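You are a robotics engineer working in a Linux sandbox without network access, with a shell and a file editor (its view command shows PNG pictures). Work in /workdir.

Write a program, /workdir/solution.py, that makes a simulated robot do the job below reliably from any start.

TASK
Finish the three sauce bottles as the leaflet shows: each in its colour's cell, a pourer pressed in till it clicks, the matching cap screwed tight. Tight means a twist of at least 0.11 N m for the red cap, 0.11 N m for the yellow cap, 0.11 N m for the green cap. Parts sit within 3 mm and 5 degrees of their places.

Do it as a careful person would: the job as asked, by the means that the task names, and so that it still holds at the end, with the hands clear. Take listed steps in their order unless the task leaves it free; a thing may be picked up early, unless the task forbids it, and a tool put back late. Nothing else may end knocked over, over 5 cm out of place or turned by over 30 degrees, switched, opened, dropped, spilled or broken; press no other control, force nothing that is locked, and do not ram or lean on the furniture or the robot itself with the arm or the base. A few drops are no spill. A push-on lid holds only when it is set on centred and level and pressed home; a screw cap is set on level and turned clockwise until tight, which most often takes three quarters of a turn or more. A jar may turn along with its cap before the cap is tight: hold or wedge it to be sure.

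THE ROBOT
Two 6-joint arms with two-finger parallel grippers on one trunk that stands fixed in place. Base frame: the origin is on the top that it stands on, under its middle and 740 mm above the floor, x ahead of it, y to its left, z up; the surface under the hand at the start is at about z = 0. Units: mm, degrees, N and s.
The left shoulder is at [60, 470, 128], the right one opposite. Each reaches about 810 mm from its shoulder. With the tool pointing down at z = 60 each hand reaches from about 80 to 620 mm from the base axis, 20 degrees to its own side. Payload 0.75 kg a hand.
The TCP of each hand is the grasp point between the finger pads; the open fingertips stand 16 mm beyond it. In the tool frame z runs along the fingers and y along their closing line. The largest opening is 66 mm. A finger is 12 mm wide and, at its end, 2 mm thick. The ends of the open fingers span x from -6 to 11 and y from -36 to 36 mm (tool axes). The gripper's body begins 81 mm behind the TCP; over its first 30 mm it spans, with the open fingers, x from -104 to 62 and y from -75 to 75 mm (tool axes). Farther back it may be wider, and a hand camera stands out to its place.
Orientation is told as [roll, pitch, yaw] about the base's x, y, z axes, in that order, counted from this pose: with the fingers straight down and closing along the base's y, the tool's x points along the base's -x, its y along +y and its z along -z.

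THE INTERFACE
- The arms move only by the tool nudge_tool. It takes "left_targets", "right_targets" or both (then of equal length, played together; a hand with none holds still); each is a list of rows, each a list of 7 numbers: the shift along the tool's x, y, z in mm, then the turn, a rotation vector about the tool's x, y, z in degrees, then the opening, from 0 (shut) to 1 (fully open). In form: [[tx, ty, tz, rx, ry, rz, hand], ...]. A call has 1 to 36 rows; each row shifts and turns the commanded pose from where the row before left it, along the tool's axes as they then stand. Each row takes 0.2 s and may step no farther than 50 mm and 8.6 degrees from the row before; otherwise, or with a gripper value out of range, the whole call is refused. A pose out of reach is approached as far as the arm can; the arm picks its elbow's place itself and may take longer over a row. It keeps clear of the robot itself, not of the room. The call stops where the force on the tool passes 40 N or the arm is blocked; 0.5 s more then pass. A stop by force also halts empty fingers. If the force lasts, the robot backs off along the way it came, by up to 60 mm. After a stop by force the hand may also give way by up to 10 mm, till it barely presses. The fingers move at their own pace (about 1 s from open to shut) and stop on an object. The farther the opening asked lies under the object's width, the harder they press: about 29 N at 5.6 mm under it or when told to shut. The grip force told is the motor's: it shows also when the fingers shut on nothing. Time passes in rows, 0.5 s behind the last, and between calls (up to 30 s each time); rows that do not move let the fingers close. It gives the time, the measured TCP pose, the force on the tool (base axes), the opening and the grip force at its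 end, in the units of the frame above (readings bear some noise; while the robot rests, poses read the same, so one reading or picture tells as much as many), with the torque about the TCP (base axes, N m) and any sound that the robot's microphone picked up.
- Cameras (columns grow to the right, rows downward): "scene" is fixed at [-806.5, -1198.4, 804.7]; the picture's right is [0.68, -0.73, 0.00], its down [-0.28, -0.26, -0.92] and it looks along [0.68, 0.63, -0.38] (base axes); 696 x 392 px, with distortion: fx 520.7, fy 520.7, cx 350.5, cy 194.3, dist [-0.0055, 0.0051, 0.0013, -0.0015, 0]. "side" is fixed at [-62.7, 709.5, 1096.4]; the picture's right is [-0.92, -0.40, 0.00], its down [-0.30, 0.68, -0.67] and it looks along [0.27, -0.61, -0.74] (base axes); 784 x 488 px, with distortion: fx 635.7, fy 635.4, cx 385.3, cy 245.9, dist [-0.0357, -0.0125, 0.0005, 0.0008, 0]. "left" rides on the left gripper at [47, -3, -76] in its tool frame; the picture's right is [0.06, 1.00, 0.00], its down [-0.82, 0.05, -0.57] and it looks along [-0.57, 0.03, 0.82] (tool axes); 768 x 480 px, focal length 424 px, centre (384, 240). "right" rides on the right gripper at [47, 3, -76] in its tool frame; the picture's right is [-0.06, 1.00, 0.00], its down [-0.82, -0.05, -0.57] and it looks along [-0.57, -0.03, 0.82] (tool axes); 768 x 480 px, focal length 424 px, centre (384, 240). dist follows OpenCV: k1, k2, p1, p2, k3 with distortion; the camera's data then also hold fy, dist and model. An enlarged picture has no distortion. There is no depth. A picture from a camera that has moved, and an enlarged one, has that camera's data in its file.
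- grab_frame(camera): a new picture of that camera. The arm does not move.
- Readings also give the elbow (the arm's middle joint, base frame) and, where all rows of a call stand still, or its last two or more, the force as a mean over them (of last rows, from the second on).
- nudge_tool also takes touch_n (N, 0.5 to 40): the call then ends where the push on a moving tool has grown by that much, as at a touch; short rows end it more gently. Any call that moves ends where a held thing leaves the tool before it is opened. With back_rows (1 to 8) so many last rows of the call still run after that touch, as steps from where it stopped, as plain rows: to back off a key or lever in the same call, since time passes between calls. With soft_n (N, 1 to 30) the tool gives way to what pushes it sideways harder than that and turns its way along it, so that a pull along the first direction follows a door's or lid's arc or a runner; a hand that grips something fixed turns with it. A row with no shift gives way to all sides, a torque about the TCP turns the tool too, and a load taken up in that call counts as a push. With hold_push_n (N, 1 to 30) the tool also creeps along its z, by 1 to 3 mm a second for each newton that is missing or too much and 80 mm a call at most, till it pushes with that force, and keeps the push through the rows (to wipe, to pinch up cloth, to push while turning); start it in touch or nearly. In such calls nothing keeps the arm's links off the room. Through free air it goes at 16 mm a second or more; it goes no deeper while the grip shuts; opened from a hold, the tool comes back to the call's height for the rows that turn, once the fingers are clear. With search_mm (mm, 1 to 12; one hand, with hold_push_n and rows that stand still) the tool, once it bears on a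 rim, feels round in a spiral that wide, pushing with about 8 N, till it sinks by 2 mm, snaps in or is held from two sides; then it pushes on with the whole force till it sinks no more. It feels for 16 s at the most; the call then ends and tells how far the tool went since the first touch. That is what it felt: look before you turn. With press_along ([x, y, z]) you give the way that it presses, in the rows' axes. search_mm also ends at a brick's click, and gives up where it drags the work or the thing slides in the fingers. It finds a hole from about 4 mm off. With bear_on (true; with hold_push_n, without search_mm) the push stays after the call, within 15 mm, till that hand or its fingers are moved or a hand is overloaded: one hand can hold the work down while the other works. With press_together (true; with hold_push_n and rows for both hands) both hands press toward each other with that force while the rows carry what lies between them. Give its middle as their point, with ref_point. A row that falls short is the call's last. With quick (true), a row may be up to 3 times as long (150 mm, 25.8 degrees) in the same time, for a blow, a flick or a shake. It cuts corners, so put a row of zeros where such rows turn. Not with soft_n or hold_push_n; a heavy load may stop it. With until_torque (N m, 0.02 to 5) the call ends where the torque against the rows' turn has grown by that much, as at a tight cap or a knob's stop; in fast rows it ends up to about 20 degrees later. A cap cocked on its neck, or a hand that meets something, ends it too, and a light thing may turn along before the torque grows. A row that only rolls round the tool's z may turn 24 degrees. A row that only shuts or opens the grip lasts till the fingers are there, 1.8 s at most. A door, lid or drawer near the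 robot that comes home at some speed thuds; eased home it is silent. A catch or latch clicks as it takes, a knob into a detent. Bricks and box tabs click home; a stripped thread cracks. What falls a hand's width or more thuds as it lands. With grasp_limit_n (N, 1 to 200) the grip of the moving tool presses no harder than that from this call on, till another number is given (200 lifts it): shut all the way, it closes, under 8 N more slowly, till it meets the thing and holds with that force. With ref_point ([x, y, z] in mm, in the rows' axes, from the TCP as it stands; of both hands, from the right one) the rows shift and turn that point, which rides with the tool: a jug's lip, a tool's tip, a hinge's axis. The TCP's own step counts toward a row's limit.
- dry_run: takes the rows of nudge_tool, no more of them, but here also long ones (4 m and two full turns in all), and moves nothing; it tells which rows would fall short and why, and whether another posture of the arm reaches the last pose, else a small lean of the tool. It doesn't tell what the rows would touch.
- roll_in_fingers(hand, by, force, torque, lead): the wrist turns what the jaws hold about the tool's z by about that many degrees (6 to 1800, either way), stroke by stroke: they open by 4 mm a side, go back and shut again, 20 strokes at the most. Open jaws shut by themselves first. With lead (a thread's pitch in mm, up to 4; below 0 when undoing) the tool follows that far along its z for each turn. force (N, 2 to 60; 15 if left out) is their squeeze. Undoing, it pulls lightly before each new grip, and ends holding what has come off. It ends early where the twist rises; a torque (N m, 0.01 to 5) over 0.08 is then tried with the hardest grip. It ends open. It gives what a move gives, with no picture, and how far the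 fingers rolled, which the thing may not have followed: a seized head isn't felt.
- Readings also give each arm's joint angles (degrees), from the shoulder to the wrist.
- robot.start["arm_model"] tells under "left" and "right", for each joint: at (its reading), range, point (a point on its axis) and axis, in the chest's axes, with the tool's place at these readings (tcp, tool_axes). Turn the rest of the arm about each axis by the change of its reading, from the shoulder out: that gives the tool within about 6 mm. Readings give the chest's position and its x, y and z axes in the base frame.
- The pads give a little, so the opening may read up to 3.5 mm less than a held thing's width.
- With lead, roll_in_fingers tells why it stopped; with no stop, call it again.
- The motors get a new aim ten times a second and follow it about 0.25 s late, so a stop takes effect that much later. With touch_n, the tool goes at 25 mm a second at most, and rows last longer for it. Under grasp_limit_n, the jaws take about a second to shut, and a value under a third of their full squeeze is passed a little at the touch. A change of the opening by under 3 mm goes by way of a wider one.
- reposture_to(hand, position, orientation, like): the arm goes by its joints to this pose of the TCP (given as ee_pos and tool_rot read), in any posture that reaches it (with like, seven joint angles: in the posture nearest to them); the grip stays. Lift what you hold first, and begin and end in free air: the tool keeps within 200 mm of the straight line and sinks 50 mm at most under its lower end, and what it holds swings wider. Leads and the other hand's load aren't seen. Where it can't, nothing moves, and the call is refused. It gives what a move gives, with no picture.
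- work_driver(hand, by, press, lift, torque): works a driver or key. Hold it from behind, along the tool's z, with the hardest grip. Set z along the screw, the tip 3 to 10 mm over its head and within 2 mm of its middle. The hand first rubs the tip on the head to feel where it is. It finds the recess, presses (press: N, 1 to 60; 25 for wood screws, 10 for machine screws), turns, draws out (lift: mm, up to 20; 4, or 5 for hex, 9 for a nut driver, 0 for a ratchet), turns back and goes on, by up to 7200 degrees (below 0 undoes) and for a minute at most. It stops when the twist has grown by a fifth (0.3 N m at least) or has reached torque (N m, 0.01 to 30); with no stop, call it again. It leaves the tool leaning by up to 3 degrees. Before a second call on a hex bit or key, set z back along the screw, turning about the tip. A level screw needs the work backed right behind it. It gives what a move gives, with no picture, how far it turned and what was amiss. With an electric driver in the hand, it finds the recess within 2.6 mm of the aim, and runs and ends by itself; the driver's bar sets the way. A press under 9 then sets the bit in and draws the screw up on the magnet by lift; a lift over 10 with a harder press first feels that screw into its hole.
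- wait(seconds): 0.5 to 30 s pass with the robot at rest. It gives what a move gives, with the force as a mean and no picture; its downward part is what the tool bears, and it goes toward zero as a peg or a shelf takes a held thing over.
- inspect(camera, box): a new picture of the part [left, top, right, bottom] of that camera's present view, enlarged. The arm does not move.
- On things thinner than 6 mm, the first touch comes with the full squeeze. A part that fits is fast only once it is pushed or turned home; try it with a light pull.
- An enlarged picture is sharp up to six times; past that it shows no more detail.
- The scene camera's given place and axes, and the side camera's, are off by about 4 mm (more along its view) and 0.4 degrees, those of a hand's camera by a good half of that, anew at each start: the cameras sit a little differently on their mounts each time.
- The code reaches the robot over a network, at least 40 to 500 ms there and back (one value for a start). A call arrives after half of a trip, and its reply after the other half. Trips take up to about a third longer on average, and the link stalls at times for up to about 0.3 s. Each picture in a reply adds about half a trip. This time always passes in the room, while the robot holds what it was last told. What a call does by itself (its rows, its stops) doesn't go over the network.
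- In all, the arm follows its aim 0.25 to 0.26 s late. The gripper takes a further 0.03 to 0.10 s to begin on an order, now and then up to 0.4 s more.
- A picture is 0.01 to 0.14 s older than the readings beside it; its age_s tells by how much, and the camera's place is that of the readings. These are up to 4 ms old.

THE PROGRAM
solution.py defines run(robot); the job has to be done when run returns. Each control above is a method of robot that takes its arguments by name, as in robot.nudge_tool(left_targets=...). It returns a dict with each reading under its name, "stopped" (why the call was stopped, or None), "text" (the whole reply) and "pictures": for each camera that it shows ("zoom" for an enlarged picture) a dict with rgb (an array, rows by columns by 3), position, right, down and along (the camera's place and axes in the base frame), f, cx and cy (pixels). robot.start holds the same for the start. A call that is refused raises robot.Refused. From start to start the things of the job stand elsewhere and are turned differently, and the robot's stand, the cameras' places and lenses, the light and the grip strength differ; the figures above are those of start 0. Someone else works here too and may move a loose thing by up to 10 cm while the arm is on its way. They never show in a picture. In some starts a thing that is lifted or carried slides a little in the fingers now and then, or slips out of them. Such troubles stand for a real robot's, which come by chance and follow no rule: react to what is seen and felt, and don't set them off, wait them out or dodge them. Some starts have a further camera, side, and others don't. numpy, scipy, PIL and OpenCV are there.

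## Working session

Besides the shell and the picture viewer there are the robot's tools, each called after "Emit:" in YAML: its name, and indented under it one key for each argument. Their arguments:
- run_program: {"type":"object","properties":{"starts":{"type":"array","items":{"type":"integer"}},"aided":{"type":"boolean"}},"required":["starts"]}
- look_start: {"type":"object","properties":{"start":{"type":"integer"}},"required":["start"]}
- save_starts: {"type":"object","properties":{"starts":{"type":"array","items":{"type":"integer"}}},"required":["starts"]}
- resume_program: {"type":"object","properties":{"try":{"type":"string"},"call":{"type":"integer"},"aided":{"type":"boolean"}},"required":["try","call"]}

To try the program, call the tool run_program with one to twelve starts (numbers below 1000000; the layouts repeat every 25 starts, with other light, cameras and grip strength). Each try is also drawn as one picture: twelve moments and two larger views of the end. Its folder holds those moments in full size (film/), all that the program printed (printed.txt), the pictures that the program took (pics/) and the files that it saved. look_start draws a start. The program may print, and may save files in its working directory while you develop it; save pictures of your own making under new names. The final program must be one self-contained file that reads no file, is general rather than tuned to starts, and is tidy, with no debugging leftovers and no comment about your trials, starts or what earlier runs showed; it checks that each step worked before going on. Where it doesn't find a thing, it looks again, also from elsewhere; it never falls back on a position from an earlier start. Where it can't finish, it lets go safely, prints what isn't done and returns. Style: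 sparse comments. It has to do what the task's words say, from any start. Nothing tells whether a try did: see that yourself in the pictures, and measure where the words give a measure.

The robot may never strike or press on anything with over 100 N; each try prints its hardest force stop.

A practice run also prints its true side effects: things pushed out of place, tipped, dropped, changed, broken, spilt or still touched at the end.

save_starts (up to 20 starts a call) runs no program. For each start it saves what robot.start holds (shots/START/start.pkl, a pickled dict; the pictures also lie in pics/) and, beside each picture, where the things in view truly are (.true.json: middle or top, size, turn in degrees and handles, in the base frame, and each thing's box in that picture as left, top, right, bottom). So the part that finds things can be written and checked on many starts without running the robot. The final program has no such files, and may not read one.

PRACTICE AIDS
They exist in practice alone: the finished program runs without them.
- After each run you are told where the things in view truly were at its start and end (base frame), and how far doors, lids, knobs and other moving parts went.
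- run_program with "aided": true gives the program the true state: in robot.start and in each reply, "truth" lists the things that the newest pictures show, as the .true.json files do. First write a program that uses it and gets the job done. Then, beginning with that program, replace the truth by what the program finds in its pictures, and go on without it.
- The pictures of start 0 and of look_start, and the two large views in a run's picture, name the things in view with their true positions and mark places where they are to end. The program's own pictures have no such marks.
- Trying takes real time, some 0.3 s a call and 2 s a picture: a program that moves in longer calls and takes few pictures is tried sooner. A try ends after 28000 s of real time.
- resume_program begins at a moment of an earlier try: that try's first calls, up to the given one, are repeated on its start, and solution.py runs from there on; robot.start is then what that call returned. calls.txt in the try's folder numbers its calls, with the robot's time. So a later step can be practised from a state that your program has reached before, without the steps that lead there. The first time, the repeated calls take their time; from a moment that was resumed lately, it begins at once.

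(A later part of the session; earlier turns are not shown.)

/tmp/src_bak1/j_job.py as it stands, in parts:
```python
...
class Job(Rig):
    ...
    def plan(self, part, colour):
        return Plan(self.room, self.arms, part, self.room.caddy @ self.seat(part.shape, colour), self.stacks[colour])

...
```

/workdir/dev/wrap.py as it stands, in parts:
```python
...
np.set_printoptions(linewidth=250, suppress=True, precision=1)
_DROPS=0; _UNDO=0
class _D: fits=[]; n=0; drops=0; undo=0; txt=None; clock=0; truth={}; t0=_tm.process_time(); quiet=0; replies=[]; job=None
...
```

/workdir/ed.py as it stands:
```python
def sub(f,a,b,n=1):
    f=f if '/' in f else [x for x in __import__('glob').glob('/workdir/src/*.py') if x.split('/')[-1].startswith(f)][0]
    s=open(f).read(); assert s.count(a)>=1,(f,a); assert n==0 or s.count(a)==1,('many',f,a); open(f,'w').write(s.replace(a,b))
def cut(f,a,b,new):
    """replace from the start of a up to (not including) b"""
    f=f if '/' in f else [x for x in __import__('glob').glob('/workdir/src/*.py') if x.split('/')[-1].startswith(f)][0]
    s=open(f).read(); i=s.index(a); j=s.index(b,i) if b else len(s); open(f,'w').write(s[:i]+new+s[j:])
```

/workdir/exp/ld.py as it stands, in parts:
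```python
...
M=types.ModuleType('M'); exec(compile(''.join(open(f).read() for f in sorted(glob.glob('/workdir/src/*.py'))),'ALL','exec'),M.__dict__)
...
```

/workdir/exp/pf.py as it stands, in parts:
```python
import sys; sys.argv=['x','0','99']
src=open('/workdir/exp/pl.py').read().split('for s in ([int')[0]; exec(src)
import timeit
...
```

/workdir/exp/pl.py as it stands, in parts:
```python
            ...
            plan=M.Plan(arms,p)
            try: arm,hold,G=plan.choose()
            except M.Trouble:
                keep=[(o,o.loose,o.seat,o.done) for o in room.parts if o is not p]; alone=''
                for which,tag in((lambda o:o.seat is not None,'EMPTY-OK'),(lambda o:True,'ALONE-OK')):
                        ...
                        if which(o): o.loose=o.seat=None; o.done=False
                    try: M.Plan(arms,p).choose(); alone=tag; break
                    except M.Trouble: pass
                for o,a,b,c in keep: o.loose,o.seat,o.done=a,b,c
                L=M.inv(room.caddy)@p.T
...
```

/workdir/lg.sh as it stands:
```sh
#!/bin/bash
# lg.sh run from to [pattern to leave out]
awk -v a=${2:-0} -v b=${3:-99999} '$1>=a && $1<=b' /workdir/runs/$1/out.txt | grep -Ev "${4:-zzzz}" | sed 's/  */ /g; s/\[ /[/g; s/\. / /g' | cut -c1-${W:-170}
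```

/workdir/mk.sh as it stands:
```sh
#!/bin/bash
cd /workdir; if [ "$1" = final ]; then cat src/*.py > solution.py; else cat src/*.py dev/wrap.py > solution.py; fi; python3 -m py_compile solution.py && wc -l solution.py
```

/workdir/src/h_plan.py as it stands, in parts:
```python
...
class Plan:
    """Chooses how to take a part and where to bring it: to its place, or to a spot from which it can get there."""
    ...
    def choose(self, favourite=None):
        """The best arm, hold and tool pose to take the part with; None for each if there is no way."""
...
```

```bash
cd /workdir && python3 - <<'E'
from ed import *
sub('/workdir/exp/pl.py',"""            try: arm,hold,G=plan.choose()
            except M.Trouble:
""","""            arm,hold,G=plan.choose()
            if arm is None:
""")
sub('/workdir/exp/pl.py',"""                    try: M.Plan(arms,p).choose(); alone=tag; break
                    except M.Trouble: pass
""","""                    if M.Plan(arms,p).choose()[0]: alone=tag; break
""")
E
cd exp && export OMP_NUM_THREADS=1 && (timeout 550 python3 pl.py 0 0 0 3 16 23 > /tmp/pl_a.txt 2>&1 & timeout 550 python3 pl.py 0 0 1 12 19 > /tmp/pl_b.txt 2>&1; wait); cat /tmp/pl_a.txt /tmp/pl_b.txt | cut -c1-400
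```

```text
0 77s 9 gB:l90/34S28>t0/59 l0/0=1
3 23s 9 
16 38s 9 gP:r90/35S30>t69/20 r22/47=40
23 11s 9 
1 33s 9 
12 30s 9 
19 29s 9 yB:l97/7>t90/7 l52/37>t0/52 l0/0=5
```

Emit:
run_program:
  starts: [15,19,16,23]
  aided: true

```text
start 15: the program ran to its end; ended at 1081 s after 530 calls; force stops 0; side effects: none; picture: runs/016_start15/film.png
truly, at the start (base frame, mm): marble caddy middle [386.0, -144.0, 23.0], turned 77.0 degrees; red sauce bottle middle [317.0, -15.0, 21.0], turned -91.0 degrees; yellow sauce bottle middle [368.0, 188.0, 56.0], turned 90.0 degrees; green sauce bottle middle [245.0, 4.0, 56.0], turned 145.0 degrees; white pourer middle [272.0, -94.0, 12.0], turned 176.0 degrees; red cap middle [200.0, -473.0, 18.0], turned -149.0 degrees; white pourer middle [302.0, -320.0, 22.0], turned 2.0 degrees; yellow cap middle [206.0, -351.0, 18.0], turned -18.0 degrees; white pourer middle [391.0, -397.0, 22.0], turned 4.0 degrees; green cap middle [206.0, -203.0, 18.0], turned -105.0 degrees; bottle board middle [340.0, 110.0, 5.0], turned -90.0 degrees; pepper sauce leaflet middle [594.0, -143.0, 133.0], turned -91.0 degrees; cap board middle [340.0, -390.0, 10.0], turned -90.0 degrees
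truly, at the end (base frame, mm): marble caddy middle [386.0, -144.0, 23.0], turned 77.0 degrees; red sauce bottle middle [369.0, -218.0, 68.0], turned -15.0 degrees; yellow sauce bottle middle [386.0, -144.0, 68.0], turned -15.0 degrees; green sauce bottle middle [404.0, -70.0, 68.0], turned 165.0 degrees; white pourer middle [404.0, -70.0, 127.0], turned 156.0 degrees; red cap middle [369.0, -218.0, 126.0], turned 49.0 degrees; white pourer middle [386.0, -144.0, 127.0], turned 18.0 degrees; yellow cap middle [386.0, -144.0, 126.0], turned 166.0 degrees; white pourer middle [369.0, -218.0, 127.0], turned 25.0 degrees; green cap middle [404.0, -70.0, 126.0], turned 31.0 degrees; red napkin middle [351.0, 409.0, 13.0]; cap board middle [340.0, -390.0, 10.0], turned -90.0 degrees; blue dish cloth middle [331.0, -672.0, 19.0]; bottle board middle [340.0, 110.0, 5.0], turned -90.0 degrees
cap of the red cell: the fingers did not get round it
cap of the red cell: the fingers did not get round it
All three bottles are finished.
530 calls

start 19: the program ran to its end; ended at 1174 s after 534 calls; force stops 0; side effects: none; picture: runs/016_start19/film.png
truly, at the start (base frame, mm): marble caddy middle [254.0, -42.0, 23.0], turned -15.0 degrees; red sauce bottle middle [183.0, 82.0, 56.0], turned -1.0 degrees; yellow sauce bottle middle [420.0, 37.0, 21.0], turned 169.0 degrees; green sauce bottle middle [343.0, 201.0, 66.0], turned 142.0 degrees; white pourer middle [171.0, -290.0, 12.0], turned 123.0 degrees; red cap middle [302.0, -226.0, 16.0], turned -3.0 degrees; white pourer middle [459.0, -415.0, 12.0], turned 13.0 degrees; yellow cap middle [428.0, -200.0, 18.0], turned 105.0 degrees; white pourer middle [482.0, -375.0, 12.0], turned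 164.0 degrees; green cap middle [400.0, -146.0, 18.0], turned -101.0 degrees; red napkin middle [351.0, 460.0, 13.0]; cap board middle [340.0, -340.0, 10.0], turned -90.0 degrees; pepper sauce leaflet middle [607.0, -113.0, 133.0], turned -90.0 degrees; blue dish cloth middle [331.0, -622.0, 19.0]; bottle board middle [340.0, 160.0, 5.0], turned -90.0 degrees
truly, at the end (base frame, mm): marble caddy middle [254.0, -41.0, 23.0], turned -15.0 degrees; red sauce bottle middle [181.0, -22.0, 68.0], turned -16.0 degrees; yellow sauce bottle middle [254.0, -41.0, 68.0], turned 73.0 degrees; green sauce bottle middle [328.0, -61.0, 68.0], turned -107.0 degrees; white pourer middle [181.0, -22.0, 127.0], turned 135.0 degrees; red cap middle [181.0, -22.0, 126.0], turned -78.0 degrees; white pourer middle [328.0, -61.0, 127.0], turned 101.0 degrees; yellow cap middle [254.0, -41.0, 126.0], turned -128.0 degrees; white pourer middle [254.0, -41.0, 127.0], turned -131.0 degrees; green cap middle [328.0, -61.0, 126.0], turned 117.0 degrees; red napkin middle [351.0, 460.0, 13.0]; cap board middle [339.0, -340.0, 10.0], turned -90.0 degrees; blue dish cloth middle [331.0, -622.0, 19.0]; bottle board middle [340.0, 160.0, 5.0], turned -90.0 degrees
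All three bottles are finished.
534 calls

start 16: the program ran to its end; ended at 1613 s after 630 calls; force stops 0; side effects: none; picture: runs/016_start16/film.png
truly, at the start (base frame, mm): marble caddy middle [236.0, 65.0, 23.0], turned 49.0 degrees; red sauce bottle middle [190.0, 257.0, 56.0], turned -70.0 degrees; yellow sauce bottle middle [427.0, 132.0, 56.0], turned -90.0 degrees; green sauce bottle middle [265.0, 353.0, 66.0], turned 136.0 degrees; white pourer middle [329.0, -216.0, 22.0], turned 84.0 degrees; red cap middle [379.0, -307.0, 18.0], turned 126.0 degrees; white pourer middle [180.0, -236.0, 12.0], turned -17.0 degrees; yellow cap middle [198.0, -101.0, 18.0], turned 92.0 degrees; white pourer middle [262.0, -245.0, 9.0], turned 81.0 degrees; green cap middle [256.0, -173.0, 28.0], turned -170.0 degrees; cap board middle [353.0, -174.0, 10.0], turned -102.0 degrees; blue dish cloth middle [331.0, -472.0, 19.0]; pepper sauce leaflet middle [611.0, 59.0, 133.0], turned -91.0 degrees; bottle board middle [336.0, 310.0, 5.0], turned -89.0 degrees
truly, at the end (base frame, mm): marble caddy middle [236.0, 65.0, 23.0], turned 49.0 degrees; red sauce bottle middle [186.0, 8.0, 68.0], turned -41.0 degrees; yellow sauce bottle middle [236.0, 65.0, 68.0], turned 137.0 degrees; green sauce bottle middle [286.0, 122.0, 68.0], turned 139.0 degrees; white pourer middle [286.0, 122.0, 127.0], turned 122.0 degrees; red cap middle [186.0, 8.0, 126.0], turned -41.0 degrees; white pourer middle [236.0, 65.0, 127.0], turned 3.0 degrees; yellow cap middle [236.0, 65.0, 126.0], turned -129.0 degrees; white pourer middle [186.0, 8.0, 127.0], turned 131.0 degrees; green cap middle [286.0, 122.0, 126.0], turned -3.0 degrees; blue dish cloth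 middle [331.0, -472.0, 19.0]; bottle board middle [336.0, 311.0, 5.0], turned -89.0 degrees; red napkin middle [351.0, 610.0, 13.0]; cap board middle [353.0, -174.0, 10.0], turned -102.0 degrees
bottle of the green cell: it slipped out of the fingers
All three bottles are finished.
630 calls

start 23: the program ran to its end; ended at 1056 s after 495 calls; force stops 0; side effects: none; picture: runs/016_start23/film.png
truly, at the start (base frame, mm): marble caddy middle [310.0, 20.0, 23.0], turned -90.0 degrees; red sauce bottle middle [413.0, 14.0, 56.0], turned 112.0 degrees; yellow sauce bottle middle [395.0, 349.0, 56.0], turned 140.0 degrees; green sauce bottle middle [412.0, 165.0, 56.0], turned -30.0 degrees; white pourer middle [196.0, 85.0, 12.0], turned 45.0 degrees; red cap middle [182.0, -69.0, 18.0], turned -102.0 degrees; white pourer middle [226.0, -26.0, 12.0], turned -94.0 degrees; yellow cap middle [256.0, -341.0, 18.0], turned 14.0 degrees; white pourer middle [396.0, -341.0, 9.0], turned 58.0 degrees; green cap middle [298.0, -231.0, 28.0], turned 116.0 degrees; cap board middle [340.0, -222.0, 10.0], turned -94.0 degrees; bottle board middle [340.0, 260.0, 5.0], turned -90.0 degrees; pepper sauce leaflet middle [605.0, 2.0, 133.0], turned -88.0 degrees
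truly, at the end (base frame, mm): marble caddy middle [310.0, 20.0, 23.0], turned -90.0 degrees; red sauce bottle middle [311.0, 96.0, 68.0], turned 89.0 degrees; yellow sauce bottle middle [310.0, 20.0, 68.0], turned 89.0 degrees; green sauce bottle middle [310.0, -56.0, 68.0], turned 89.0 degrees; white pourer middle [311.0, 96.0, 127.0], turned 106.0 degrees; red cap middle [311.0, 96.0, 126.0], turned 81.0 degrees; white pourer middle [310.0, 20.0, 127.0], turned 92.0 degrees; yellow cap middle [310.0, 20.0, 126.0], turned 78.0 degrees; white pourer middle [310.0, -56.0, 127.0], turned -101.0 degrees; green cap middle [310.0, -56.0, 126.0], turned -68.0 degrees; blue dish cloth middle [331.0, -522.0, 19.0]; red napkin middle [351.0, 560.0, 13.0]; bottle board middle [340.0, 260.0, 5.0], turned -90.0 degrees; cap board middle [339.0, -222.0, 10.0], turned -94.0 degrees
All three bottles are finished.
495 calls
```

```bash
cd /workdir && sed -i 's/^_DROPS=0; _UNDO=0/_DROPS=3; _UNDO=1/' dev/wrap.py && ./mk.sh
```

```text
2152 solution.py
```

Emit:
run_program:
  starts: [4,10,17,20,2,6]
  aided: true

```text
start 4: the program ran to its end; ended at 1481 s after 739 calls; force stops 0; side effects: none; picture: runs/017_start4/film.png
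truly, at the start (base frame, mm): marble caddy middle [261.0, -10.0, 23.0], turned -159.0 degrees; red sauce bottle middle [347.0, 141.0, 56.0], turned -119.0 degrees; yellow sauce bottle middle [249.0, 340.0, 66.0], turned -62.0 degrees; green sauce bottle middle [158.0, 241.0, 56.0], turned -30.0 degrees; white pourer middle [441.0, 22.0, 12.0], turned 136.0 degrees; red cap middle [382.0, -323.0, 18.0], turned -7.0 degrees; white pourer middle [427.0, 116.0, 12.0], turned -168.0 degrees; yellow cap middle [239.0, -286.0, 18.0], turned -90.0 degrees; white pourer middle [283.0, -142.0, 22.0], turned 72.0 degrees; green cap middle [515.0, -191.0, 18.0], turned 139.0 degrees; cap board middle [340.0, -190.0, 10.0], turned -90.0 degrees; pepper sauce leaflet middle [594.0, 84.0, 133.0], turned -85.0 degrees; bottle board middle [339.0, 304.0, 5.0], turned -91.0 degrees
truly, at the end (base frame, mm): marble caddy middle [261.0, -10.0, 23.0], turned -160.0 degrees; red sauce bottle middle [332.0, 17.0, 68.0], turned 109.0 degrees; yellow sauce bottle middle [261.0, -10.0, 68.0], turned -72.0 degrees; green sauce bottle middle [190.0, -36.0, 68.0], turned -162.0 degrees; white pourer middle [261.0, -10.0, 127.0], turned 101.0 degrees; red cap middle [332.0, 17.0, 126.0], turned 70.0 degrees; white pourer middle [332.0, 17.0, 127.0], turned -176.0 degrees; yellow cap middle [261.0, -10.0, 126.0], turned -59.0 degrees; white pourer middle [190.0, -36.0, 127.0], turned 121.0 degrees; green cap middle [190.0, -36.0, 126.0], turned -77.0 degrees; blue dish cloth middle [331.0, -472.0, 19.0]; bottle board middle [339.0, 304.0, 5.0], turned -91.0 degrees; red napkin middle [351.0, 610.0, 13.0]; cap board middle [340.0, -190.0, 10.0], turned -90.0 degrees
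truly, parts that move: white praline box back wall turns from 90 (shut) to 0 (open) degrees: -0 at the start, -0 to -0 on the way, -0 at the end; white praline box right lid wing turns from 90 (shut) to 0 (open) degrees: 0 at the start, 0 to 0 on the way, 0 at the end; white praline box lid flap turns from 90 (shut) to 0 (open) degrees: 0 at the start, 0 to 0 on the way, 0 at the end
bottle of the red cell: it slipped out of the fingers
bottle of the red cell: not found
bottle of the red cell: it is not where it was
bottle of the yellow cell: it slipped out of the fingers
cap of the yellow cell: it is not home
cap of the yellow cell: it is not home
cap of the red cell: it is not before the fingers
cap of the red cell: it is not where it was
All three bottles are finished.
736 calls

start 10: the program ran to its end; ended at 1502 s after 609 calls; force stops 0; side effects: none; picture: runs/017_start10/film.png
truly, at the start (base frame, mm): marble caddy middle [386.0, 25.0, 23.0], turned 91.0 degrees; red sauce bottle middle [196.0, 125.0, 56.0], turned 82.0 degrees; yellow sauce bottle middle [342.0, 243.0, 66.0], turned -18.0 degrees; green sauce bottle middle [516.0, 288.0, 56.0], turned 79.0 degrees; white pourer middle [408.0, -267.0, 22.0], turned -1.0 degrees; red cap middle [291.0, -366.0, 18.0], turned -34.0 degrees; white pourer middle [395.0, -218.0, 22.0], turned 65.0 degrees; yellow cap middle [184.0, -225.0, 18.0], turned -55.0 degrees; white pourer middle [262.0, -22.0, 12.0], turned 2.0 degrees; green cap middle [438.0, -135.0, 18.0], turned -27.0 degrees; cap board middle [340.0, -240.0, 10.0], turned -90.0 degrees; bottle board middle [340.0, 260.0, 5.0], turned -90.0 degrees; pepper sauce leaflet middle [613.0, 4.0, 133.0], turned -89.0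 degrees; blue dish cloth middle [331.0, -522.0, 19.0]
truly, at the end (base frame, mm): marble caddy middle [386.0, 25.0, 23.0], turned 90.0 degrees; red sauce bottle middle [387.0, -51.0, 68.0], turned 88.0 degrees; yellow sauce bottle middle [387.0, 24.0, 68.0], turned -90.0 degrees; green sauce bottle middle [386.0, 100.0, 68.0], turned -2.0 degrees; white pourer middle [387.0, -51.0, 127.0], turned 29.0 degrees; red cap middle [387.0, -51.0, 126.0], turned -39.0 degrees; white pourer middle [387.0, 24.0, 127.0], turned 90.0 degrees; yellow cap middle [387.0, 24.0, 126.0], turned 135.0 degrees; white pourer middle [386.0, 100.0, 127.0], turned 16.0 degrees; green cap middle [386.0, 100.0, 126.0], turned 135.0 degrees; blue dish cloth middle [331.0, -522.0, 19.0]; red napkin middle [351.0, 560.0, 13.0]; bottle board middle [340.0, 260.0, 5.0], turned -90.0 degrees; cap board middle [340.0, -240.0, 10.0], turned -90.0 degrees
cap of the red cell: it is not home
cap of the red cell: it is not home
cap of the red cell: it slipped out of the fingers
All three bottles are finished.
608 calls

start 17: the program ran to its end; ended at 1376 s after 672 calls; force stops 1, the hardest at 40 N; side effects: none; picture: runs/017_start17/film.png
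truly, at the start (base frame, mm): marble caddy middle [330.0, -69.0, 23.0], turned 21.0 degrees; red sauce bottle middle [186.0, 121.0, 56.0], turned 52.0 degrees; yellow sauce bottle middle [231.0, 295.0, 56.0], turned -89.0 degrees; green sauce bottle middle [335.0, 128.0, 56.0], turned 27.0 degrees; white pourer middle [307.0, -422.0, 12.0], turned 22.0 degrees; red cap middle [247.0, -390.0, 18.0], turned 63.0 degrees; white pourer middle [208.0, -268.0, 12.0], turned -32.0 degrees; yellow cap middle [323.0, -198.0, 18.0], turned 15.0 degrees; white pourer middle [390.0, -178.0, 12.0], turned -12.0 degrees; green cap middle [314.0, -351.0, 28.0], turned 16.0 degrees; pepper sauce leaflet middle [584.0, -78.0, 133.0], turned -93.0 degrees; cap board middle [337.0, -293.0, 10.0], turned -87.0 degrees; bottle board middle [422.0, 269.0, 5.0], turned -74.0 degrees; blue dish cloth middle [331.0, -572.0, 19.0]
truly, at the end (base frame, mm): marble caddy middle [330.0, -68.0, 23.0], turned 21.0 degrees; red sauce bottle middle [259.0, -96.0, 68.0], turned 20.0 degrees; yellow sauce bottle middle [330.0, -69.0, 68.0], turned -70.0 degrees; green sauce bottle middle [401.0, -41.0, 68.0], turned 19.0 degrees; white pourer middle [259.0, -96.0, 127.0], turned 78.0 degrees; red cap middle [259.0, -96.0, 126.0], turned -51.0 degrees; white pourer middle [330.0, -69.0, 127.0], turned 19.0 degrees; yellow cap middle [330.0, -69.0, 126.0], turned -52.0 degrees; white pourer middle [401.0, -41.0, 127.0], turned -2.0 degrees; green cap middle [401.0, -41.0, 126.0], turned -160.0 degrees; red napkin middle [351.0, 509.0, 13.0]; blue dish cloth middle [331.0, -572.0, 19.0]; cap board middle [337.0, -293.0, 10.0], turned -87.0 degrees; bottle board middle [422.0, 269.0, 5.0], turned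 -74.0 degrees
bottle of the green cell: it is not home
cap of the red cell: it is not home
cap of the red cell: it is not home
cap of the red cell: it slipped out of the fingers
All three bottles are finished.
669 calls

start 20: the program ran to its end; ended at 2973 s after 1309 calls; force stops 0; side effects: none; picture: runs/017_start20/film.png
truly, at the start (base frame, mm): marble caddy middle [282.0, -74.0, 23.0], turned 92.0 degrees; red sauce bottle middle [401.0, 308.0, 56.0], turned 93.0 degrees; yellow sauce bottle middle [388.0, 112.0, 56.0], turned -79.0 degrees; green sauce bottle middle [183.0, 253.0, 56.0], turned 32.0 degrees; white pourer middle [174.0, -116.0, 12.0], turned 51.0 degrees; red cap middle [433.0, -25.0, 18.0], turned 154.0 degrees; white pourer middle [402.0, -396.0, 12.0], turned -45.0 degrees; yellow cap middle [302.0, -403.0, 18.0], turned -144.0 degrees; white pourer middle [294.0, -289.0, 22.0], turned 171.0 degrees; green cap middle [188.0, -18.0, 18.0], turned -61.0 degrees; red napkin middle [351.0, 509.0, 13.0]; cap board middle [340.0, -290.0, 10.0], turned -90.0 degrees; bottle board middle [348.0, 210.0, 5.0], turned -88.0 degrees; blue dish cloth middle [331.0, -572.0, 19.0]
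truly, at the end (base frame, mm): marble caddy middle [282.0, -74.0, 23.0], turned 92.0 degrees; red sauce bottle middle [284.0, -150.0, 68.0], turned 92.0 degrees; yellow sauce bottle middle [282.0, -75.0, 68.0], turned 92.0 degrees; green sauce bottle middle [279.0, 2.0, 68.0], turned 0.0 degrees; white pourer middle [279.0, 2.0, 127.0], turned -27.0 degrees; red cap middle [433.0, -25.0, 18.0], turned 154.0 degrees; white pourer middle [34.0, -202.0, 11.0], turned -159.0 degrees; yellow cap middle [302.0, -403.0, 18.0], turned -144.0 degrees; white pourer middle [281.0, -148.0, 130.0], turned -132.0 degrees; green cap middle [279.0, 2.0, 126.0], turned 114.0 degrees; red napkin middle [351.0, 509.0, 13.0]; blue dish cloth middle [331.0, -572.0, 19.0]; cap board middle [340.0, -290.0, 10.0], turned -90.0 degrees; bottle board middle [348.0, 210.0, 5.0], turned -88.0 degrees
truly, parts that move: door lever turns from 0 (shut) to 40 (open) degrees: -0 at the start, -0 to -0 on the way, -0 at the end
bottle of the red cell: no clear way
pourer of the red cell: it slipped out of the fingers
pourer of the red cell: it slipped out of the fingers
pourer of the red cell: the fingers did not close on it as they should
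pourer of the yellow cell: not found
pourer of the yellow cell: not found
pourer of the yellow cell: not found
pourer of the red cell: not found
pourer of the red cell: not found
pourer of the red cell: not found
pourer of the yellow cell: not found
pourer of the yellow cell: not found
pourer of the yellow cell: not found
cap of the green cell: it is not home
cap of the green cell: it is not home
cap of the green cell: it does not go in
cap of the green cell: it slipped out of the fingers
pourer of the red cell: not found
pourer of the red cell: not found
pourer of the red cell: not found
pourer of the yellow cell: not found
pourer of the yellow cell: not found
pourer of the yellow cell: not found
Not done: cap of the red cell, cap of the yellow cell, pourer of the red cell, pourer of the yellow cell
1306 calls

start 2: the program ran to its end; ended at 1362 s after 654 calls; force stops 0; side effects: none; picture: runs/017_start2/film.png
truly, at the start (base frame, mm): marble caddy middle [226.0, -96.0, 23.0], turned -102.0 degrees; red sauce bottle middle [239.0, 146.0, 66.0], turned 61.0 degrees; yellow sauce bottle middle [395.0, 89.0, 66.0], turned -40.0 degrees; green sauce bottle middle [405.0, -2.0, 56.0], turned -22.0 degrees; white pourer middle [198.0, -298.0, 12.0], turned -111.0 degrees; red cap middle [385.0, -290.0, 18.0], turned 86.0 degrees; white pourer middle [190.0, -385.0, 12.0], turned -55.0 degrees; yellow cap middle [268.0, -270.0, 15.0], turned 173.0 degrees; white pourer middle [426.0, -459.0, 22.0], turned 13.0 degrees; green cap middle [418.0, -138.0, 18.0], turned -50.0 degrees; red napkin middle [351.0, 409.0, 13.0]; cap board middle [340.0, -390.0, 10.0], turned -90.0 degrees; blue dish cloth middle [331.0, -672.0, 19.0]; bottle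 board middle [321.0, 121.0, 5.0], turned -88.0 degrees
truly, at the end (base frame, mm): marble caddy middle [226.0, -96.0, 23.0], turned -102.0 degrees; red sauce bottle middle [242.0, -22.0, 68.0], turned -14.0 degrees; yellow sauce bottle middle [225.0, -95.0, 68.0], turned 168.0 degrees; green sauce bottle middle [209.0, -170.0, 68.0], turned -15.0 degrees; white pourer middle [242.0, -22.0, 127.0], turned -79.0 degrees; red cap middle [242.0, -22.0, 126.0], turned -140.0 degrees; white pourer middle [225.0, -95.0, 127.0], turned -19.0 degrees; yellow cap middle [225.0, -95.0, 126.0], turned 59.0 degrees; white pourer middle [209.0, -170.0, 127.0], turned 52.0 degrees; green cap middle [209.0, -170.0, 126.0], turned 120.0 degrees; red napkin middle [351.0, 409.0, 13.0]; cap board middle [340.0, -390.0, 10.0], turned -90.0 degrees; blue dish cloth middle [331.0, -672.0, 19.0]; bottle board middle [321.0, 121.0, 5.0], turned -88.0 degrees
truly, parts that move: door lever turns from 0 (shut) to 40 (open) degrees: -0 at the start, -0 to -0 on the way, -0 at the end
bottle of the yellow cell: it slipped out of the fingers
pourer of the green cell: it slipped out of the fingers
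cap of the green cell: it is not before the fingers
cap of the green cell: it is not where it was
cap of the green cell: it is not home
cap of the red cell: it is not home
All three bottles are finished.
651 calls

start 6: the program ran to its end; ended at 1366 s after 617 calls; force stops 0; side effects: none; picture: runs/017_start6/film.png
truly, at the start (base frame, mm): marble caddy middle [310.0, 120.0, 23.0], turned -90.0 degrees; red sauce bottle middle [355.0, 512.0, 28.0], turned 178.0 degrees; yellow sauce bottle middle [400.0, 197.0, 56.0], turned 35.0 degrees; green sauce bottle middle [178.0, 192.0, 56.0], turned -21.0 degrees; white pourer middle [180.0, -147.0, 12.0], turned -42.0 degrees; red cap middle [274.0, -212.0, 28.0], turned -48.0 degrees; white pourer middle [422.0, -234.0, 12.0], turned 121.0 degrees; yellow cap middle [417.0, 125.0, 18.0], turned -47.0 degrees; white pourer middle [183.0, 14.0, 12.0], turned -125.0 degrees; green cap middle [332.0, -36.0, 18.0], turned 142.0 degrees; cap board middle [340.0, -140.0, 10.0], turned -90.0 degrees; pepper sauce leaflet middle [595.0, 135.0, 133.0], turned -91.0 degrees; bottle board middle [323.0, 370.0, 5.0], turned -91.0 degrees; blue dish cloth middle [331.0, -422.0, 19.0]
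truly, at the end (base frame, mm): marble caddy middle [310.0, 120.0, 23.0], turned -90.0 degrees; red sauce bottle middle [310.0, 196.0, 68.0], turned 88.0 degrees; yellow sauce bottle middle [310.0, 120.0, 68.0], turned -1.0 degrees; green sauce bottle middle [310.0, 44.0, 68.0], turned -2.0 degrees; white pourer middle [310.0, 120.0, 127.0], turned -66.0 degrees; red cap middle [310.0, 196.0, 126.0], turned 177.0 degrees; white pourer middle [310.0, 44.0, 127.0], turned 104.0 degrees; yellow cap middle [310.0, 120.0, 126.0], turned -20.0 degrees; white pourer middle [310.0, 196.0, 127.0], turned -98.0 degrees; green cap middle [310.0, 44.0, 126.0], turned -13.0 degrees; blue dish cloth middle [331.0, -422.0, 19.0]; bottle board middle [323.0, 370.0, 5.0], turned -91.0 degrees; red napkin middle [351.0, 659.0, 13.0]; cap board middle [340.0, -140.0, 10.0], turned -90.0 degrees
pourer of the yellow cell: it slipped out of the fingers
cap of the yellow cell: it is not home
cap of the yellow cell: it is not home
cap of the yellow cell: it slipped out of the fingers
All three bottles are finished.
614 calls
```

```bash
cd /workdir; for s in 4 10 17 20 2 6; do echo "== $s"; grep -E 'INJECT|TROUBLE|>> ' runs/017_start$s/out.txt | grep -Ev 'advance TROUBLE|enter TROUBLE|heard: snap|>> None *$|twist|torque' | sed 's/  */ /g' | cut -c1-130 | head -32; done
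```

```text
== 4
 75 149 INJECT DROP rbottle[346. 137. 56.] t0 1 3
 76 154 ! line_up TROUBLE it slipped out of the fingers
 131 248 ! find_again TROUBLE not found
 161 335 INJECT DROP rbottle[346. -29. 67.] t89 6 7
 177 366 ! examine TROUBLE it is not where it was
 201 405 INJECT DROP ybottle[250. 337. 66.] t0 5 7
 202 408 ! line_up TROUBLE it slipped out of the fingers
 467 903 INJECT HIGH
 496 942 INJECT HIGH
 646 1297 ! take TROUBLE it is not before the fingers
 655 1309 ! examine TROUBLE it is not where it was
== 10
 330 729 INJECT HIGH
 353 770 INJECT HIGH
 382 872 INJECT DROP rcap[389. -48. 130.] t0 8 9
 383 876 ! lift TROUBLE it slipped out of the fingers
== 17
 385 725 INJECT HIGH
 407 756 INJECT HIGH
 445 861 INJECT DROP rcap[263. -97. 131.] t0 6 7
 448 869 . r 18 [261.1 -99.7 163.9] g 29.0 F [-2. -3.7 -2.1] tz -0.01 q6 -154.9 >> stopped in row 15 (right hand): the force on th
 449 870 INJECT DROP rcap[263. -97. 131.] t0 1 2
 456 878 INJECT DROP rcap[263. -97. 131.] t0 1 3
 457 880 ! line_up TROUBLE it slipped out of the fingers
== 20
 157 343 ! take TROUBLE no clear way
 258 533 INJECT DROP rpourer[ 396. -401. 14.] t0 2 7
 259 537 ! line_up TROUBLE it slipped out of the fingers
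 338 692 INJECT DROP rpourer[ 290. -293. 23.] t0 5 7
 339 696 ! line_up TROUBLE it slipped out of the fingers
 407 857 ! take TROUBLE the fingers did not close on it as they should
 448 943 ! find_again TROUBLE not found
 489 1034 ! find_again TROUBLE not found
 530 1133 ! find_again TROUBLE not found
 585 1242 ! find_again TROUBLE not found
 640 1361 ! find_again TROUBLE not found
 695 1488 ! find_again TROUBLE not found
 736 1581 ! find_again TROUBLE not found
 777 1683 ! find_again TROUBLE not found
 818 1782 ! find_again TROUBLE not found
 882 1974 INJECT HIGH
 907 2018 INJECT HIGH
 964 2166 INJECT DROP gcap[278. -2. 131.] t0 3 9
 965 2170 ! free_hands TROUBLE it slipped out of the fingers
1069 2403 ! find_again TROUBLE not found
1124 2530 ! find_again TROUBLE not found
1179 2658 ! find_again TROUBLE not found
1220 2765 ! find_again TROUBLE not found
1261 2862 ! find_again TROUBLE not found
1302 2950 ! find_again TROUBLE not found
== 2
 141 307 INJECT DROP ybottle[396. 87. 66.] t0 2 12
 163 348 INJECT DROP ybottle[396. 87. 66.] t0 5 8
 164 352 ! line_up TROUBLE it slipped out of the fingers
 294 594 INJECT DROP gpourer[ 427. -462. 24.] t0 5 7
 295 598 ! line_up TROUBLE it slipped out of the fingers
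 366 726 ! take TROUBLE it is not before the fingers
 375 741 ! examine TROUBLE it is not where it was
 438 892 INJECT HIGH
 500 1040 INJECT HIGH
== 6
 276 556 INJECT DROP ypourer[ 173. -146. 13.] t0 4 7
 277 560 ! lower TROUBLE it slipped out of the fingers
 296 596 . l 2 [309.7 116.1 144.9] g 12.0 F [ 4.6 -6.3 1.5] tz 0.0 q6 4.8 >> None heard: pop
 366 757 INJECT HIGH
 392 797 INJECT HIGH
 428 904 INJECT DROP ycap[305. 120. 131.] t0 6 7
 430 910 . l 7 [304.6 117.7 174.8] g 0.0 F [ 3.1 -3.8 2.3] tz -0.03 q6 159.4 >> stopped in row 4 (left hand): the held thing left 
 430 910 ! line_up TROUBLE it slipped out of the fingers
 524 1136 INJECT DROP rcap[133. -68. 20.] t0 2 7
```

```bash
cd /workdir && W=160 ./lg.sh 017_start20 150 160 'caddy (left|right)' | head -20; echo ...;  W=160 ./lg.sh 017_start20 255 412 'caddy (left|right)|    \. |> find [ryg]|hollow' | head -120
```

```text
 150 326  l 12 [146.9 69.4 136.3] g 59.5 F [1 -1.3 -7.4] tz -0.01 q6 -11.0
 150 326 > advance rbottle[141 70 56.] t0
 150 326 < choose [right hold(slant 0 w 42 [3.5 0 68.7]) T[140.9 73.9 68.7] z[-0 0 -100.]] 
 150 326 > examine right rbottle[141 70 56.] t0
 151 331  l 16 [218.4 431.2 278.5] g 65.7 F [8.3 -2.6 6.5] tz -0.04 q6 12.7
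 152 334  r 15 [142 29.8 193.2] g 66.2 F [-3.7 -14 -2.7] tz 0.11 q6 52.3
 154 341  r 26 [198.1 54 202.9] g 66.2 F [-3.3 -7.4 -2.1] tz 0.0 q6 -132.0
 156 343  r 4 [162.1 37.2 212.5] g 66.2 F [4.3 16.7 4.3] tz 0.0 q6 -124.9
 157 343 best bottle ('0.56', array([3.4, -1.1, -0.6, -0.1, -0.2, 0.5]), 'T[144.3 69.3 -0.6] z[-0 0 100.]')
 157 343 < examine [v153 v155 v157] 
 157 343 < choose [right hold(slant 0 w 42 [3.5 0 68.7]) T[144 72.9 68.1] z[0 -0 -100.]] 
 157 343 > take right rbottle[144 69 55.] t0 hold(slant 0 w 42 [3.5 0 68.7]) T[144 72.9 68.1] z[0 -0 -100.] [v153 v155 v157]
 157 343 ! take TROUBLE no clear way
 157 343 ! advance TROUBLE no clear way
 157 343 > free_hands rbottle[144 69 55.] t0
 158 345  r 2 [163.4 36.9 210.6] g 66.2 F [-2.2 -14.7 -5.5] tz 0.04 q6 -124.9
 159 346  r 2 [163.4 37.1 210.8] g 66.2 F [-2.7 -13.6 -5.7] tz 0.06 q6 -124.9
 160 348  r 7 [159.2 21.9 242.6] g 66.2 F [1.6 0.7 -7.6] tz 0.09 q6 -124.7
 160 348 > advance rbottle[144 69 55.] t0
 160 348 < choose [right hold(slant 0 w 42 [3.5 0 68.7]) T[147.5 69.4 68.1] z[0 -0 -100.]] 
...
 255 529 hold T[3.9 -0.1 28.9] z[-1 0 -100.] share 0.34 [0.1 -0.1 0.1 -0 -0 -0 ]
 255 529 top bottle share 1.00 [0.3 -0.4 0 ]
 255 529 < sight_place T[281.9 -153.2 115.2] z[-0 -0 100.] 
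 256 531 truth white pourer [250.0, -127.0, 163.0] 1
 257 531 hold T[3.9 -0.1 28.9] z[-1 0 -100.] share 0.27 [0 0 0 0 0 0.]
 257 531 top bottle share 1.00 [0.2 -0.3 0 ]
 257 531 < sight_place T[281.9 -153.4 115.2] z[-0 -0 100.] 
 258 533 truth white pourer [284.0, -150.0, 159.0] 0
 258 533 INJECT DROP rpourer[396 -401 14.] t0 2 7
 259 537 truth white pourer [66.0, -229.0, 10.0] 110
 259 537 ! line_up TROUBLE it slipped out of the fingers
 259 537 ! enter TROUBLE it slipped out of the fingers
 259 537 ! advance TROUBLE it slipped out of the fingers
 259 537 > free_hands rpourer
 262 542 > advance rpourer
 262 542 > find_again rpourer
 262 542 > find_seat right rpourer
 268 552 top pourer share 0.38 [-2.5 -2.5 8.5]
 268 552 < find_seat False 
 276 566 > survey
 314 640 < find T[432.3 -30.9 0.8] z[0 1 100.] 
 314 640 < find T[296.3 -406.8 0.8] z[-0 0 100.] 
 314 640 < find T[188 -20.6 0.8] z[-2 1 100.] 
 314 640 < find T[290.2 -293.1 11.2] z[-4 3 100.] 
 314 640 < find T[64.4 -218 14.8] z[-18 -94 -30.] 
 314 640 < choose [right hold(slant 0 w 13 [3.5 0 27.9]) T[291.3 -289.5 39 ] z[4 -3 -100.]] 
 314 640 > examine right rpourer[290 -293 23.] t3
 320 660 best pourer ('0.77', array([-0.2, 1 , -0.4, 4 , 1.6, -9 ]), 'T[290.1 -292.1 10.8] z[-1 -3 100.]')
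 320 660 < examine [v316 v318 v320] 
 320 660 < choose [right hold(slant 0 w 13 [3.5 0 27.9]) T[292.5 -290.9 38.8] z[1 3 -100.]] 
 320 660 > take right rpourer[290 -292 23.] t1 hold(slant 0 w 13 [3.5 0 27.9]) T[292.5 -290.9 38.8] z[1 3 -100.] [v316 v318 v320]
 322 665 fit pourer 4 share 0.78 last 0.72 [-0.5 -0.6 0.6 -0.9 1.1 -0.2]
 326 674 settle 4 [-0.5 -0.1 0.4 0.2 -0 0.2]
 328 678 > lift right
 329 680 truth white pourer [293.0, -288.0, 52.0] 0
 330 680 hold T[3.3 0 28.4] z[-0 -0 -100.] share 0.62 [-0.1 0 -0.3 -0 0.2 -0 ]
 330 680 < lift v330 
 330 680 > enter right T[283 -150.9 143.7] z[0 0 -100.]
 330 680 > line_up right T[283 -150.9 143.7] z[0 0 -100.]
 331 680 hold T[3.3 0 28.4] z[-1 -0 -100.] share 0.62 [0 0 -0 -0 0.2 -0 ]
 332 683 truth white pourer [287.0, -147.0, 197.0] 0
 333 683 hold T[3.2 -0.1 28.1] z[-1 0 -100.] share 0.41 [-0.1 -0.2 -0.3 0 0.1 -0 ]
 333 683 top bottle share 1.00 [0.4 -0.4 -0 ]
 333 683 < sight_place T[281.9 -153.4 115.4] z[-0 -0 100.] 
 334 686 truth white pourer [248.0, -126.0, 166.0] 0
 335 686 hold T[3.2 -0.1 28.1] z[-1 0 -100.] share 0.53 [-0 0 0 0 0.1 -0 ]
 335 686 top bottle share 0.96 [0 -0.2 0 ]
 335 686 < sight_place T[282.1 -153.7 115.3] z[-0 0 100.] 
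 337 690 truth white pourer [284.0, -150.0, 139.0] 1
 338 692 truth white pourer [286.0, -150.0, 143.0] 1
 338 692 INJECT DROP rpourer[290 -293 23.] t0 5 7
 339 696 truth white pourer [281.0, -148.0, 130.0] 84
 339 696 ! line_up TROUBLE it slipped out of the fingers
 339 696 ! enter TROUBLE it slipped out of the fingers
 339 696 ! advance TROUBLE it slipped out of the fingers
 339 696 > free_hands rpourer
 340 697 truth white pourer [279.0, 2.0, 127.0] 0
 342 700 > advance rpourer
 342 700 > find_again rpourer
 342 700 > find_seat right rpourer
 348 712 top pourer share 0.21 [-4.3 2.1 6.5]
 348 712 < find_seat False 
 356 726 > survey
 394 808 < find T[432.4 -30.8 0.8] z[0 -1 100.] 
 394 808 < find T[296.4 -406.9 1.3] z[-1 0 100.] 
 394 808 < find T[187.5 -21 0.3] z[-2 -1 100.] 
 394 808 < find T[64.1 -218 14.3] z[-17 -96 -24.] 
 394 808 < choose [right hold(slant 97 w 13 [-22.3 0 6.3]) T[60.1 -240.5 18.2] z[2 11 -99.]] cpu 6
 394 808 > examine right rpourer[62 -229 11.] t103
 400 837 best pourer ('0.80', array([0.3, -0.4, 0.7, 8 , 2.8, -0.6]), 'T[64.3 -218.4 15.1] z[-19 -91 -36.]')
 400 837 < examine [v396 v398 v400] 
 400 837 < choose [right hold(slant 105 w 13 [-22.7 0 5.2]) T[59.6 -241 17.8] z[2 10 -99.]] cpu 5
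 400 837 > take right rpourer[62 -229 11.] t111 hold(slant 105 w 13 [-22.7 0 5.2]) T[59.6 -241 17.8] z[2 10 -99.] [v396 v398 v400]
 402 846 fit pourer 4 share 0.76 last 0.64 [0.4 -0 0.5 1.6 -0.1 0.1]
 405 853 settle 3 [0.7 -0.4 -1.5 0.3 -0.1 -0 ]
 407 857 truth white pourer [34.0, -202.0, 11.0] 68
 407 857 ! take TROUBLE the fingers did not close on it as they should
 407 857 ! advance TROUBLE the fingers did not close on it as they should
 407 857 > free_hands rpourer[62 -229 11.] t112
 410 862 < next_part ypourer 
 410 862 > finish ypourer
 410 862 > advance ypourer
 410 862 > find_again ypourer
 410 862 > survey
```

```bash
cd /workdir && W=160 ./lg.sh 017_start4 74 180 'caddy (left|right)|    \. |> find [ryg]|hollow' | head -60; echo; W=160 ./lg.sh 017_start6 274 312 'caddy (left|right)|> find [ryg]|hollow' | head -70
```

```text
 74 149 truth red sauce bottle [343.0, 42.0, 170.0] -159.0 1
 75 149 hold T[3.6 0.3 66.1] z[0 -0 -100.] share 0.48 [0.8 -0.2 -1.9 0.4 0.3 -0 ]
 75 149 < sight_place T[329.4 13.3 12.2] z[-0 0 100.] 
 75 149 INJECT DROP rbottle[346 137 56.] t0 1 3
 76 154 truth red sauce bottle [350.0, -25.0, 67.0] -158.0 90
 76 154 ! line_up TROUBLE it slipped out of the fingers
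 76 154 ! enter TROUBLE it slipped out of the fingers
 76 154 ! advance TROUBLE it slipped out of the fingers
 76 154 > free_hands rbottle
 79 158 > advance rbottle
 79 158 > find_again rbottle
 79 158 > find_seat left rbottle
 85 166 fit bottle 3 share 0.21 last 0.32 [0.6 0 -6.1 2.2 0.9 1.1]
 85 166 fit bottle 3 share 0.17 last 0.33 [-1.2 2.9 1.4 -1.6 -0.1 1.2]
 85 166 fit bottle 3 share 0.14 last 0.22 [-0.8 1.4 1.2 -2.3 2.2 1.4]
 85 166 < find_seat False 
 93 179 > survey
 131 248 < find T[376.3 -326.2 0.9] z[1 -1 100.] 
 131 248 < find T[233.6 -287.9 1.1] z[-0 -0 100.] 
 131 248 < find T[509.9 -195.7 0.7] z[2 1 100.] 
 131 248 < find T[249.8 337.3 10.1] z[-1 0 100.] 
 131 248 < find T[157.5 239.6 0.6] z[-0 -0 100.] 
 131 248 < find T[425 111.7 1.2] z[-1 1 100.] 
 131 248 < find T[277.6 -145 11 ] z[4 2 100.] 
 131 248 < find T[438.7 18.1 1.5] z[-6 -2 100.] 
 131 248 ! find_again TROUBLE not found
 131 248 ! advance TROUBLE not found
 131 248 > free_hands rbottle
 134 268 > advance rbottle
 134 268 > find_again rbottle
 134 268 > find_seat left rbottle
 140 281 fit bottle 3 share 0.20 last 0.41 [0.6 -1.7 -6.7 0.3 0.7 1.8]
 140 281 fit bottle 3 share 0.08 last 0.16 [-0.4 0.7 3 1.4 -0.9 1.7]
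 140 281 fit bottle 3 share 0.13 last 0.29 [-1 2.7 5.4 1.1 -1.8 0.1]
 140 281 < find_seat False 
 148 294 < find T[328.4 21.5 62 ] z[35 -93 8.] cpu 5
 148 294 < choose [right hold(slant 45 w 42 [50.8 0 49 ]) T[352.7 -44.5 66.6] z[-23 60 -76.]] 
 148 294 > examine right rbottle[348 -31 67.] t85
 155 318 best bottle ('0.59', array([-3 , 1.3, 4.5, 3.7, 2.9, 1.9]), 'T[325.4 22.8 66.5] z[38 -93 1.]')
 155 318 < examine [v151 v153 v155] 
 155 318 < choose [right hold(slant 45 w 42 [50.8 0 49 ]) T[352 -42.5 65.6] z[-29 64 -71.]] 
 155 318 > take right rbottle[347 -29 67.] t89 hold(slant 45 w 42 [50.8 0 49 ]) T[352 -42.5 65.6] z[-29 64 -71.] [v151 v153 v155]
 158 328 fit bottle 4 share 0.58 last 0.52 [-0.1 0.5 0.1 0.2 -0.2 0.1]
 159 330 settle 1 [-0.5 1 0.4 0.1 -0.1 -0.1]
 161 335 > lift right
 161 335 INJECT DROP rbottle[346 -29 67.] t89 6 7
 162 338 truth red sauce bottle [360.0, -59.0, 44.0] -160.0 129
 163 338 hold T[50.8 0 48.3] z[-71 0 -71.] share 0.24 [0 0 0 0 0 0.]
 163 338 < lift v163 
 163 338 > set_down right 
 164 345 truth red sauce bottle [370.0, 205.0, 107.0] -30.0 44
 165 345 hold T[50.8 0 48.3] z[-71 0 -71.] share 0.20 [0 0 0 0 0 0.]
 166 347 truth red sauce bottle [369.0, 206.0, 93.0] -30.0 44
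 167 349 truth red sauce bottle [368.0, 207.0, 83.0] -30.0 44
 167 349 > let_go right
 169 351 truth red sauce bottle [392.0, 239.0, 29.0] -34.0 83
 170 354 > advance rbottle[340 160 56.] t0
 170 354 < choose [left hold(slant 0 w 42 [3.5 0 68.7]) T[342.9 158.1 68.7] z[0 -0 -100.]] 
 170 354 > examine left rbottle[340 160 56.] t0
 177 366 best bottle None

 274 554 truth white pourer [310.0, 120.0, 146.0] 1
 274 554  l 7 [307.3 118.9 166.1] g 12.0 F [-0.6 -0.1 6 ] tz 0.0 q6 11.3
 275 556  l 7 [307.2 119.3 163.6] g 12.0 F [-0.8 0 2.6] tz 0.06 q6 11.6
 275 556 settle 3 [-0.5 -0.1 -1.5 0.2 -0 -0 ]
 276 556 hold T[7.9 0.3 32.5] z[-25 -1 -97.] share 0.43 [-0 0 -0.1 -0 -0 -0 ]
 276 556 < line_up T[305 120 148.6] z[17 -18 -97.] 
 276 556 INJECT DROP ypourer[173 -146 13.] t0 4 7
 277 560 truth white pourer [311.0, 119.0, 127.0] 1
 277 560  l 3 [308.7 118.9 157.4] g 0.0 F [1.4 -2.7 14.8] tz 0.0 q6 11.0 >> None heard: snap
 277 560 ! lower TROUBLE it slipped out of the fingers
 277 560 ! enter TROUBLE it slipped out of the fingers
 277 560 ! advance TROUBLE it slipped out of the fingers
 277 560 > free_hands ypourer
 278 562  l 2 [308.7 118.3 157.9] g 0.0 F [5.7 -9 4.3] tz 0.0 q6 10.1
 279 563  l 2 [308 118.5 157.1] g 26.7 F [5.5 -9.5 2.9] tz 0.01 q6 10.0
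 280 565  l 7 [301.4 128.4 198 ] g 26.7 F [0.8 -0.7 -7.9] tz -0.02 q6 10.1
 280 565 > advance ypourer
 280 565 > find_again ypourer
 280 565 > find_seat left ypourer
 281 568  l 10 [304.8 151.6 220.5] g 66.0 F [-11.1 6.5 -5.9] tz 0.11 q6 45.1
 283 572  l 14 [307 93.8 223.5] g 66.0 F [-7.5 14 -8.1] tz -0.05 q6 152.0
 285 575  l 6 [266.4 110.7 219.8] g 66.0 F [7.2 -12.7 5.8] tz 0.14 q6 134.2
 286 575 top pourer share 1.00 [0.4 0.1 0.5]
 286 575 < find_seat True 
 286 575 < choose [left hold(slant 0 w 13 [3.5 0 27.9]) T[307.1 117.1 143.7] z[0 0 -100.]] 
 286 575 < choose [left hold(slant 0 w 13 [3.5 0 27.9]) T[307.1 117.1 143.7] z[0 0 -100.]] 
 286 575 > take left ypourer[305 120 128.] t0 hold(slant 0 w 13 [3.5 0 27.9]) T[307.1 117.1 143.7] z[0 0 -100.] []
 287 580  l 17 [308.6 115.8 175 ] g 27.1 F [-9.2 11.3 -4.9] tz 0.02 q6 5.4
 289 582  l 7 [310 115.1 168.6] g 27.1 F [1.3 -2.5 6 ] tz 0.06 q6 5.3
 290 585  l 7 [311.2 117.3 167.6] g 27.1 F [1.6 0.3 5.7] tz -0.06 q6 5.2
 291 587  l 7 [309 115.1 167 ] g 27.1 F [0.7 -1.3 5 ] tz 0.02 q6 5.7
 292 589  l 7 [308.3 116.2 167.8] g 27.1 F [0.9 -2.2 5.2] tz 0.0 q6 5.6
 293 591  l 7 [309.4 116 166.2] g 27.1 F [-5 4.3 -1.4] tz 0.08 q6 5.5
 293 591 settle 5 [-0 0 -1.5 0.3 -0 -0.1]
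 294 593  l 5 [309 115.4 146 ] g 27.1 F [0.9 -2.5 5.2] tz -0.02 q6 5.2
 295 594  l 3 [309.2 116 144.6] g 12.0 F [1.2 -0.7 8.6] tz -0.01 q6 5.2
 295 594 > fasten left T[307.1 117.1 143.7] z[0 0 -100.]
 295 594 > press left
 295 594 < press True 
 295 594 > let_go left
 296 596  l 2 [309.7 116.1 144.9] g 12.0 F [4.6 -6.3 1.5] tz 0.0 q6 4.8 >> None heard: pop
 297 597  l 2 [309.3 115.9 144.9] g 25.7 F [5.3 -8.6 1.6] tz 0.01 q6 4.7
 298 599  l 4 [309.6 117.4 168.1] g 25.7 F [-0.4 -0.6 -7.9] tz 0.01 q6 4.6
 298 599 < fasten True 
 298 599 > find_seat left ypourer[305 120 127.] t0
 299 600  l 3 [295.4 141.1 223.4] g 65.8 F [1.3 -0.5 -8.4] tz 0.05 q6 -0.7
 301 605  l 18 [311.3 84.5 214.8] g 65.8 F [-8 20 -8.5] tz -0.14 q6 -112.1
 303 608  l 10 [349.2 128.9 214.1] g 65.8 F [-15.6 16.3 -9 ] tz 0.09 q6 -66.5
 304 608 top pourer share 1.00 [1.1 -0.5 -0.5]
 304 608 < find_seat True 
 304 608 < next_part ycap[412 125 18.] t0 
 304 608 > finish ycap[412 125 18.] t0
 304 608 > advance ycap[412 125 18.] t0
 304 608 < choose [left hold(slant 0 w 31 [0 0 22.7]) T[411.8 124.5 23.5] z[-0 1 -100.]] 
 304 608 > examine left ycap[412 125 18.] t0
 305 611  l 5 [415.5 123.6 120.6] g 65.8 F [3.6 -3.1 4.9] tz 0.02 q6 -55.8
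 307 617  l 22 [395.6 106.4 120.5] g 65.8 F [14.5 -14.6 1.8] tz -0.03 q6 92.3
 309 620  l 10 [419.5 98 118.9] g 65.8 F [-4.7 4.2 0.6] tz -0.03 q6 152.0
 310 620 best cap ('0.87', array([0.4, -0.7, 1.8, -0.5, -0.3, 0.5]), 'T[412.2 124 2.6] z[-0 -0 100.]')
 310 620 < examine [v306 v308 v310] 
 310 620 < choose [left hold(slant 0 w 31 [0 0 22.7]) T[412.1 124 25.3] z[0 0 -100.]] 
 310 620 > take left ycap[412 124 20.] t0 hold(slant 0 w 31 [0 0 22.7]) T[412.1 124 25.3] z[0 0 -100.] [v306 v308 v310]
 311 625  l 19 [415.3 123.2 78.1] g 46.7 F [13.4 -14.5 -0.4] tz 0.03 q6 15.9
 312 625 fit cap 4 share 0.88 last 0.83 [-0.7 0.2 0.1 -0.1 0 0 ]
```

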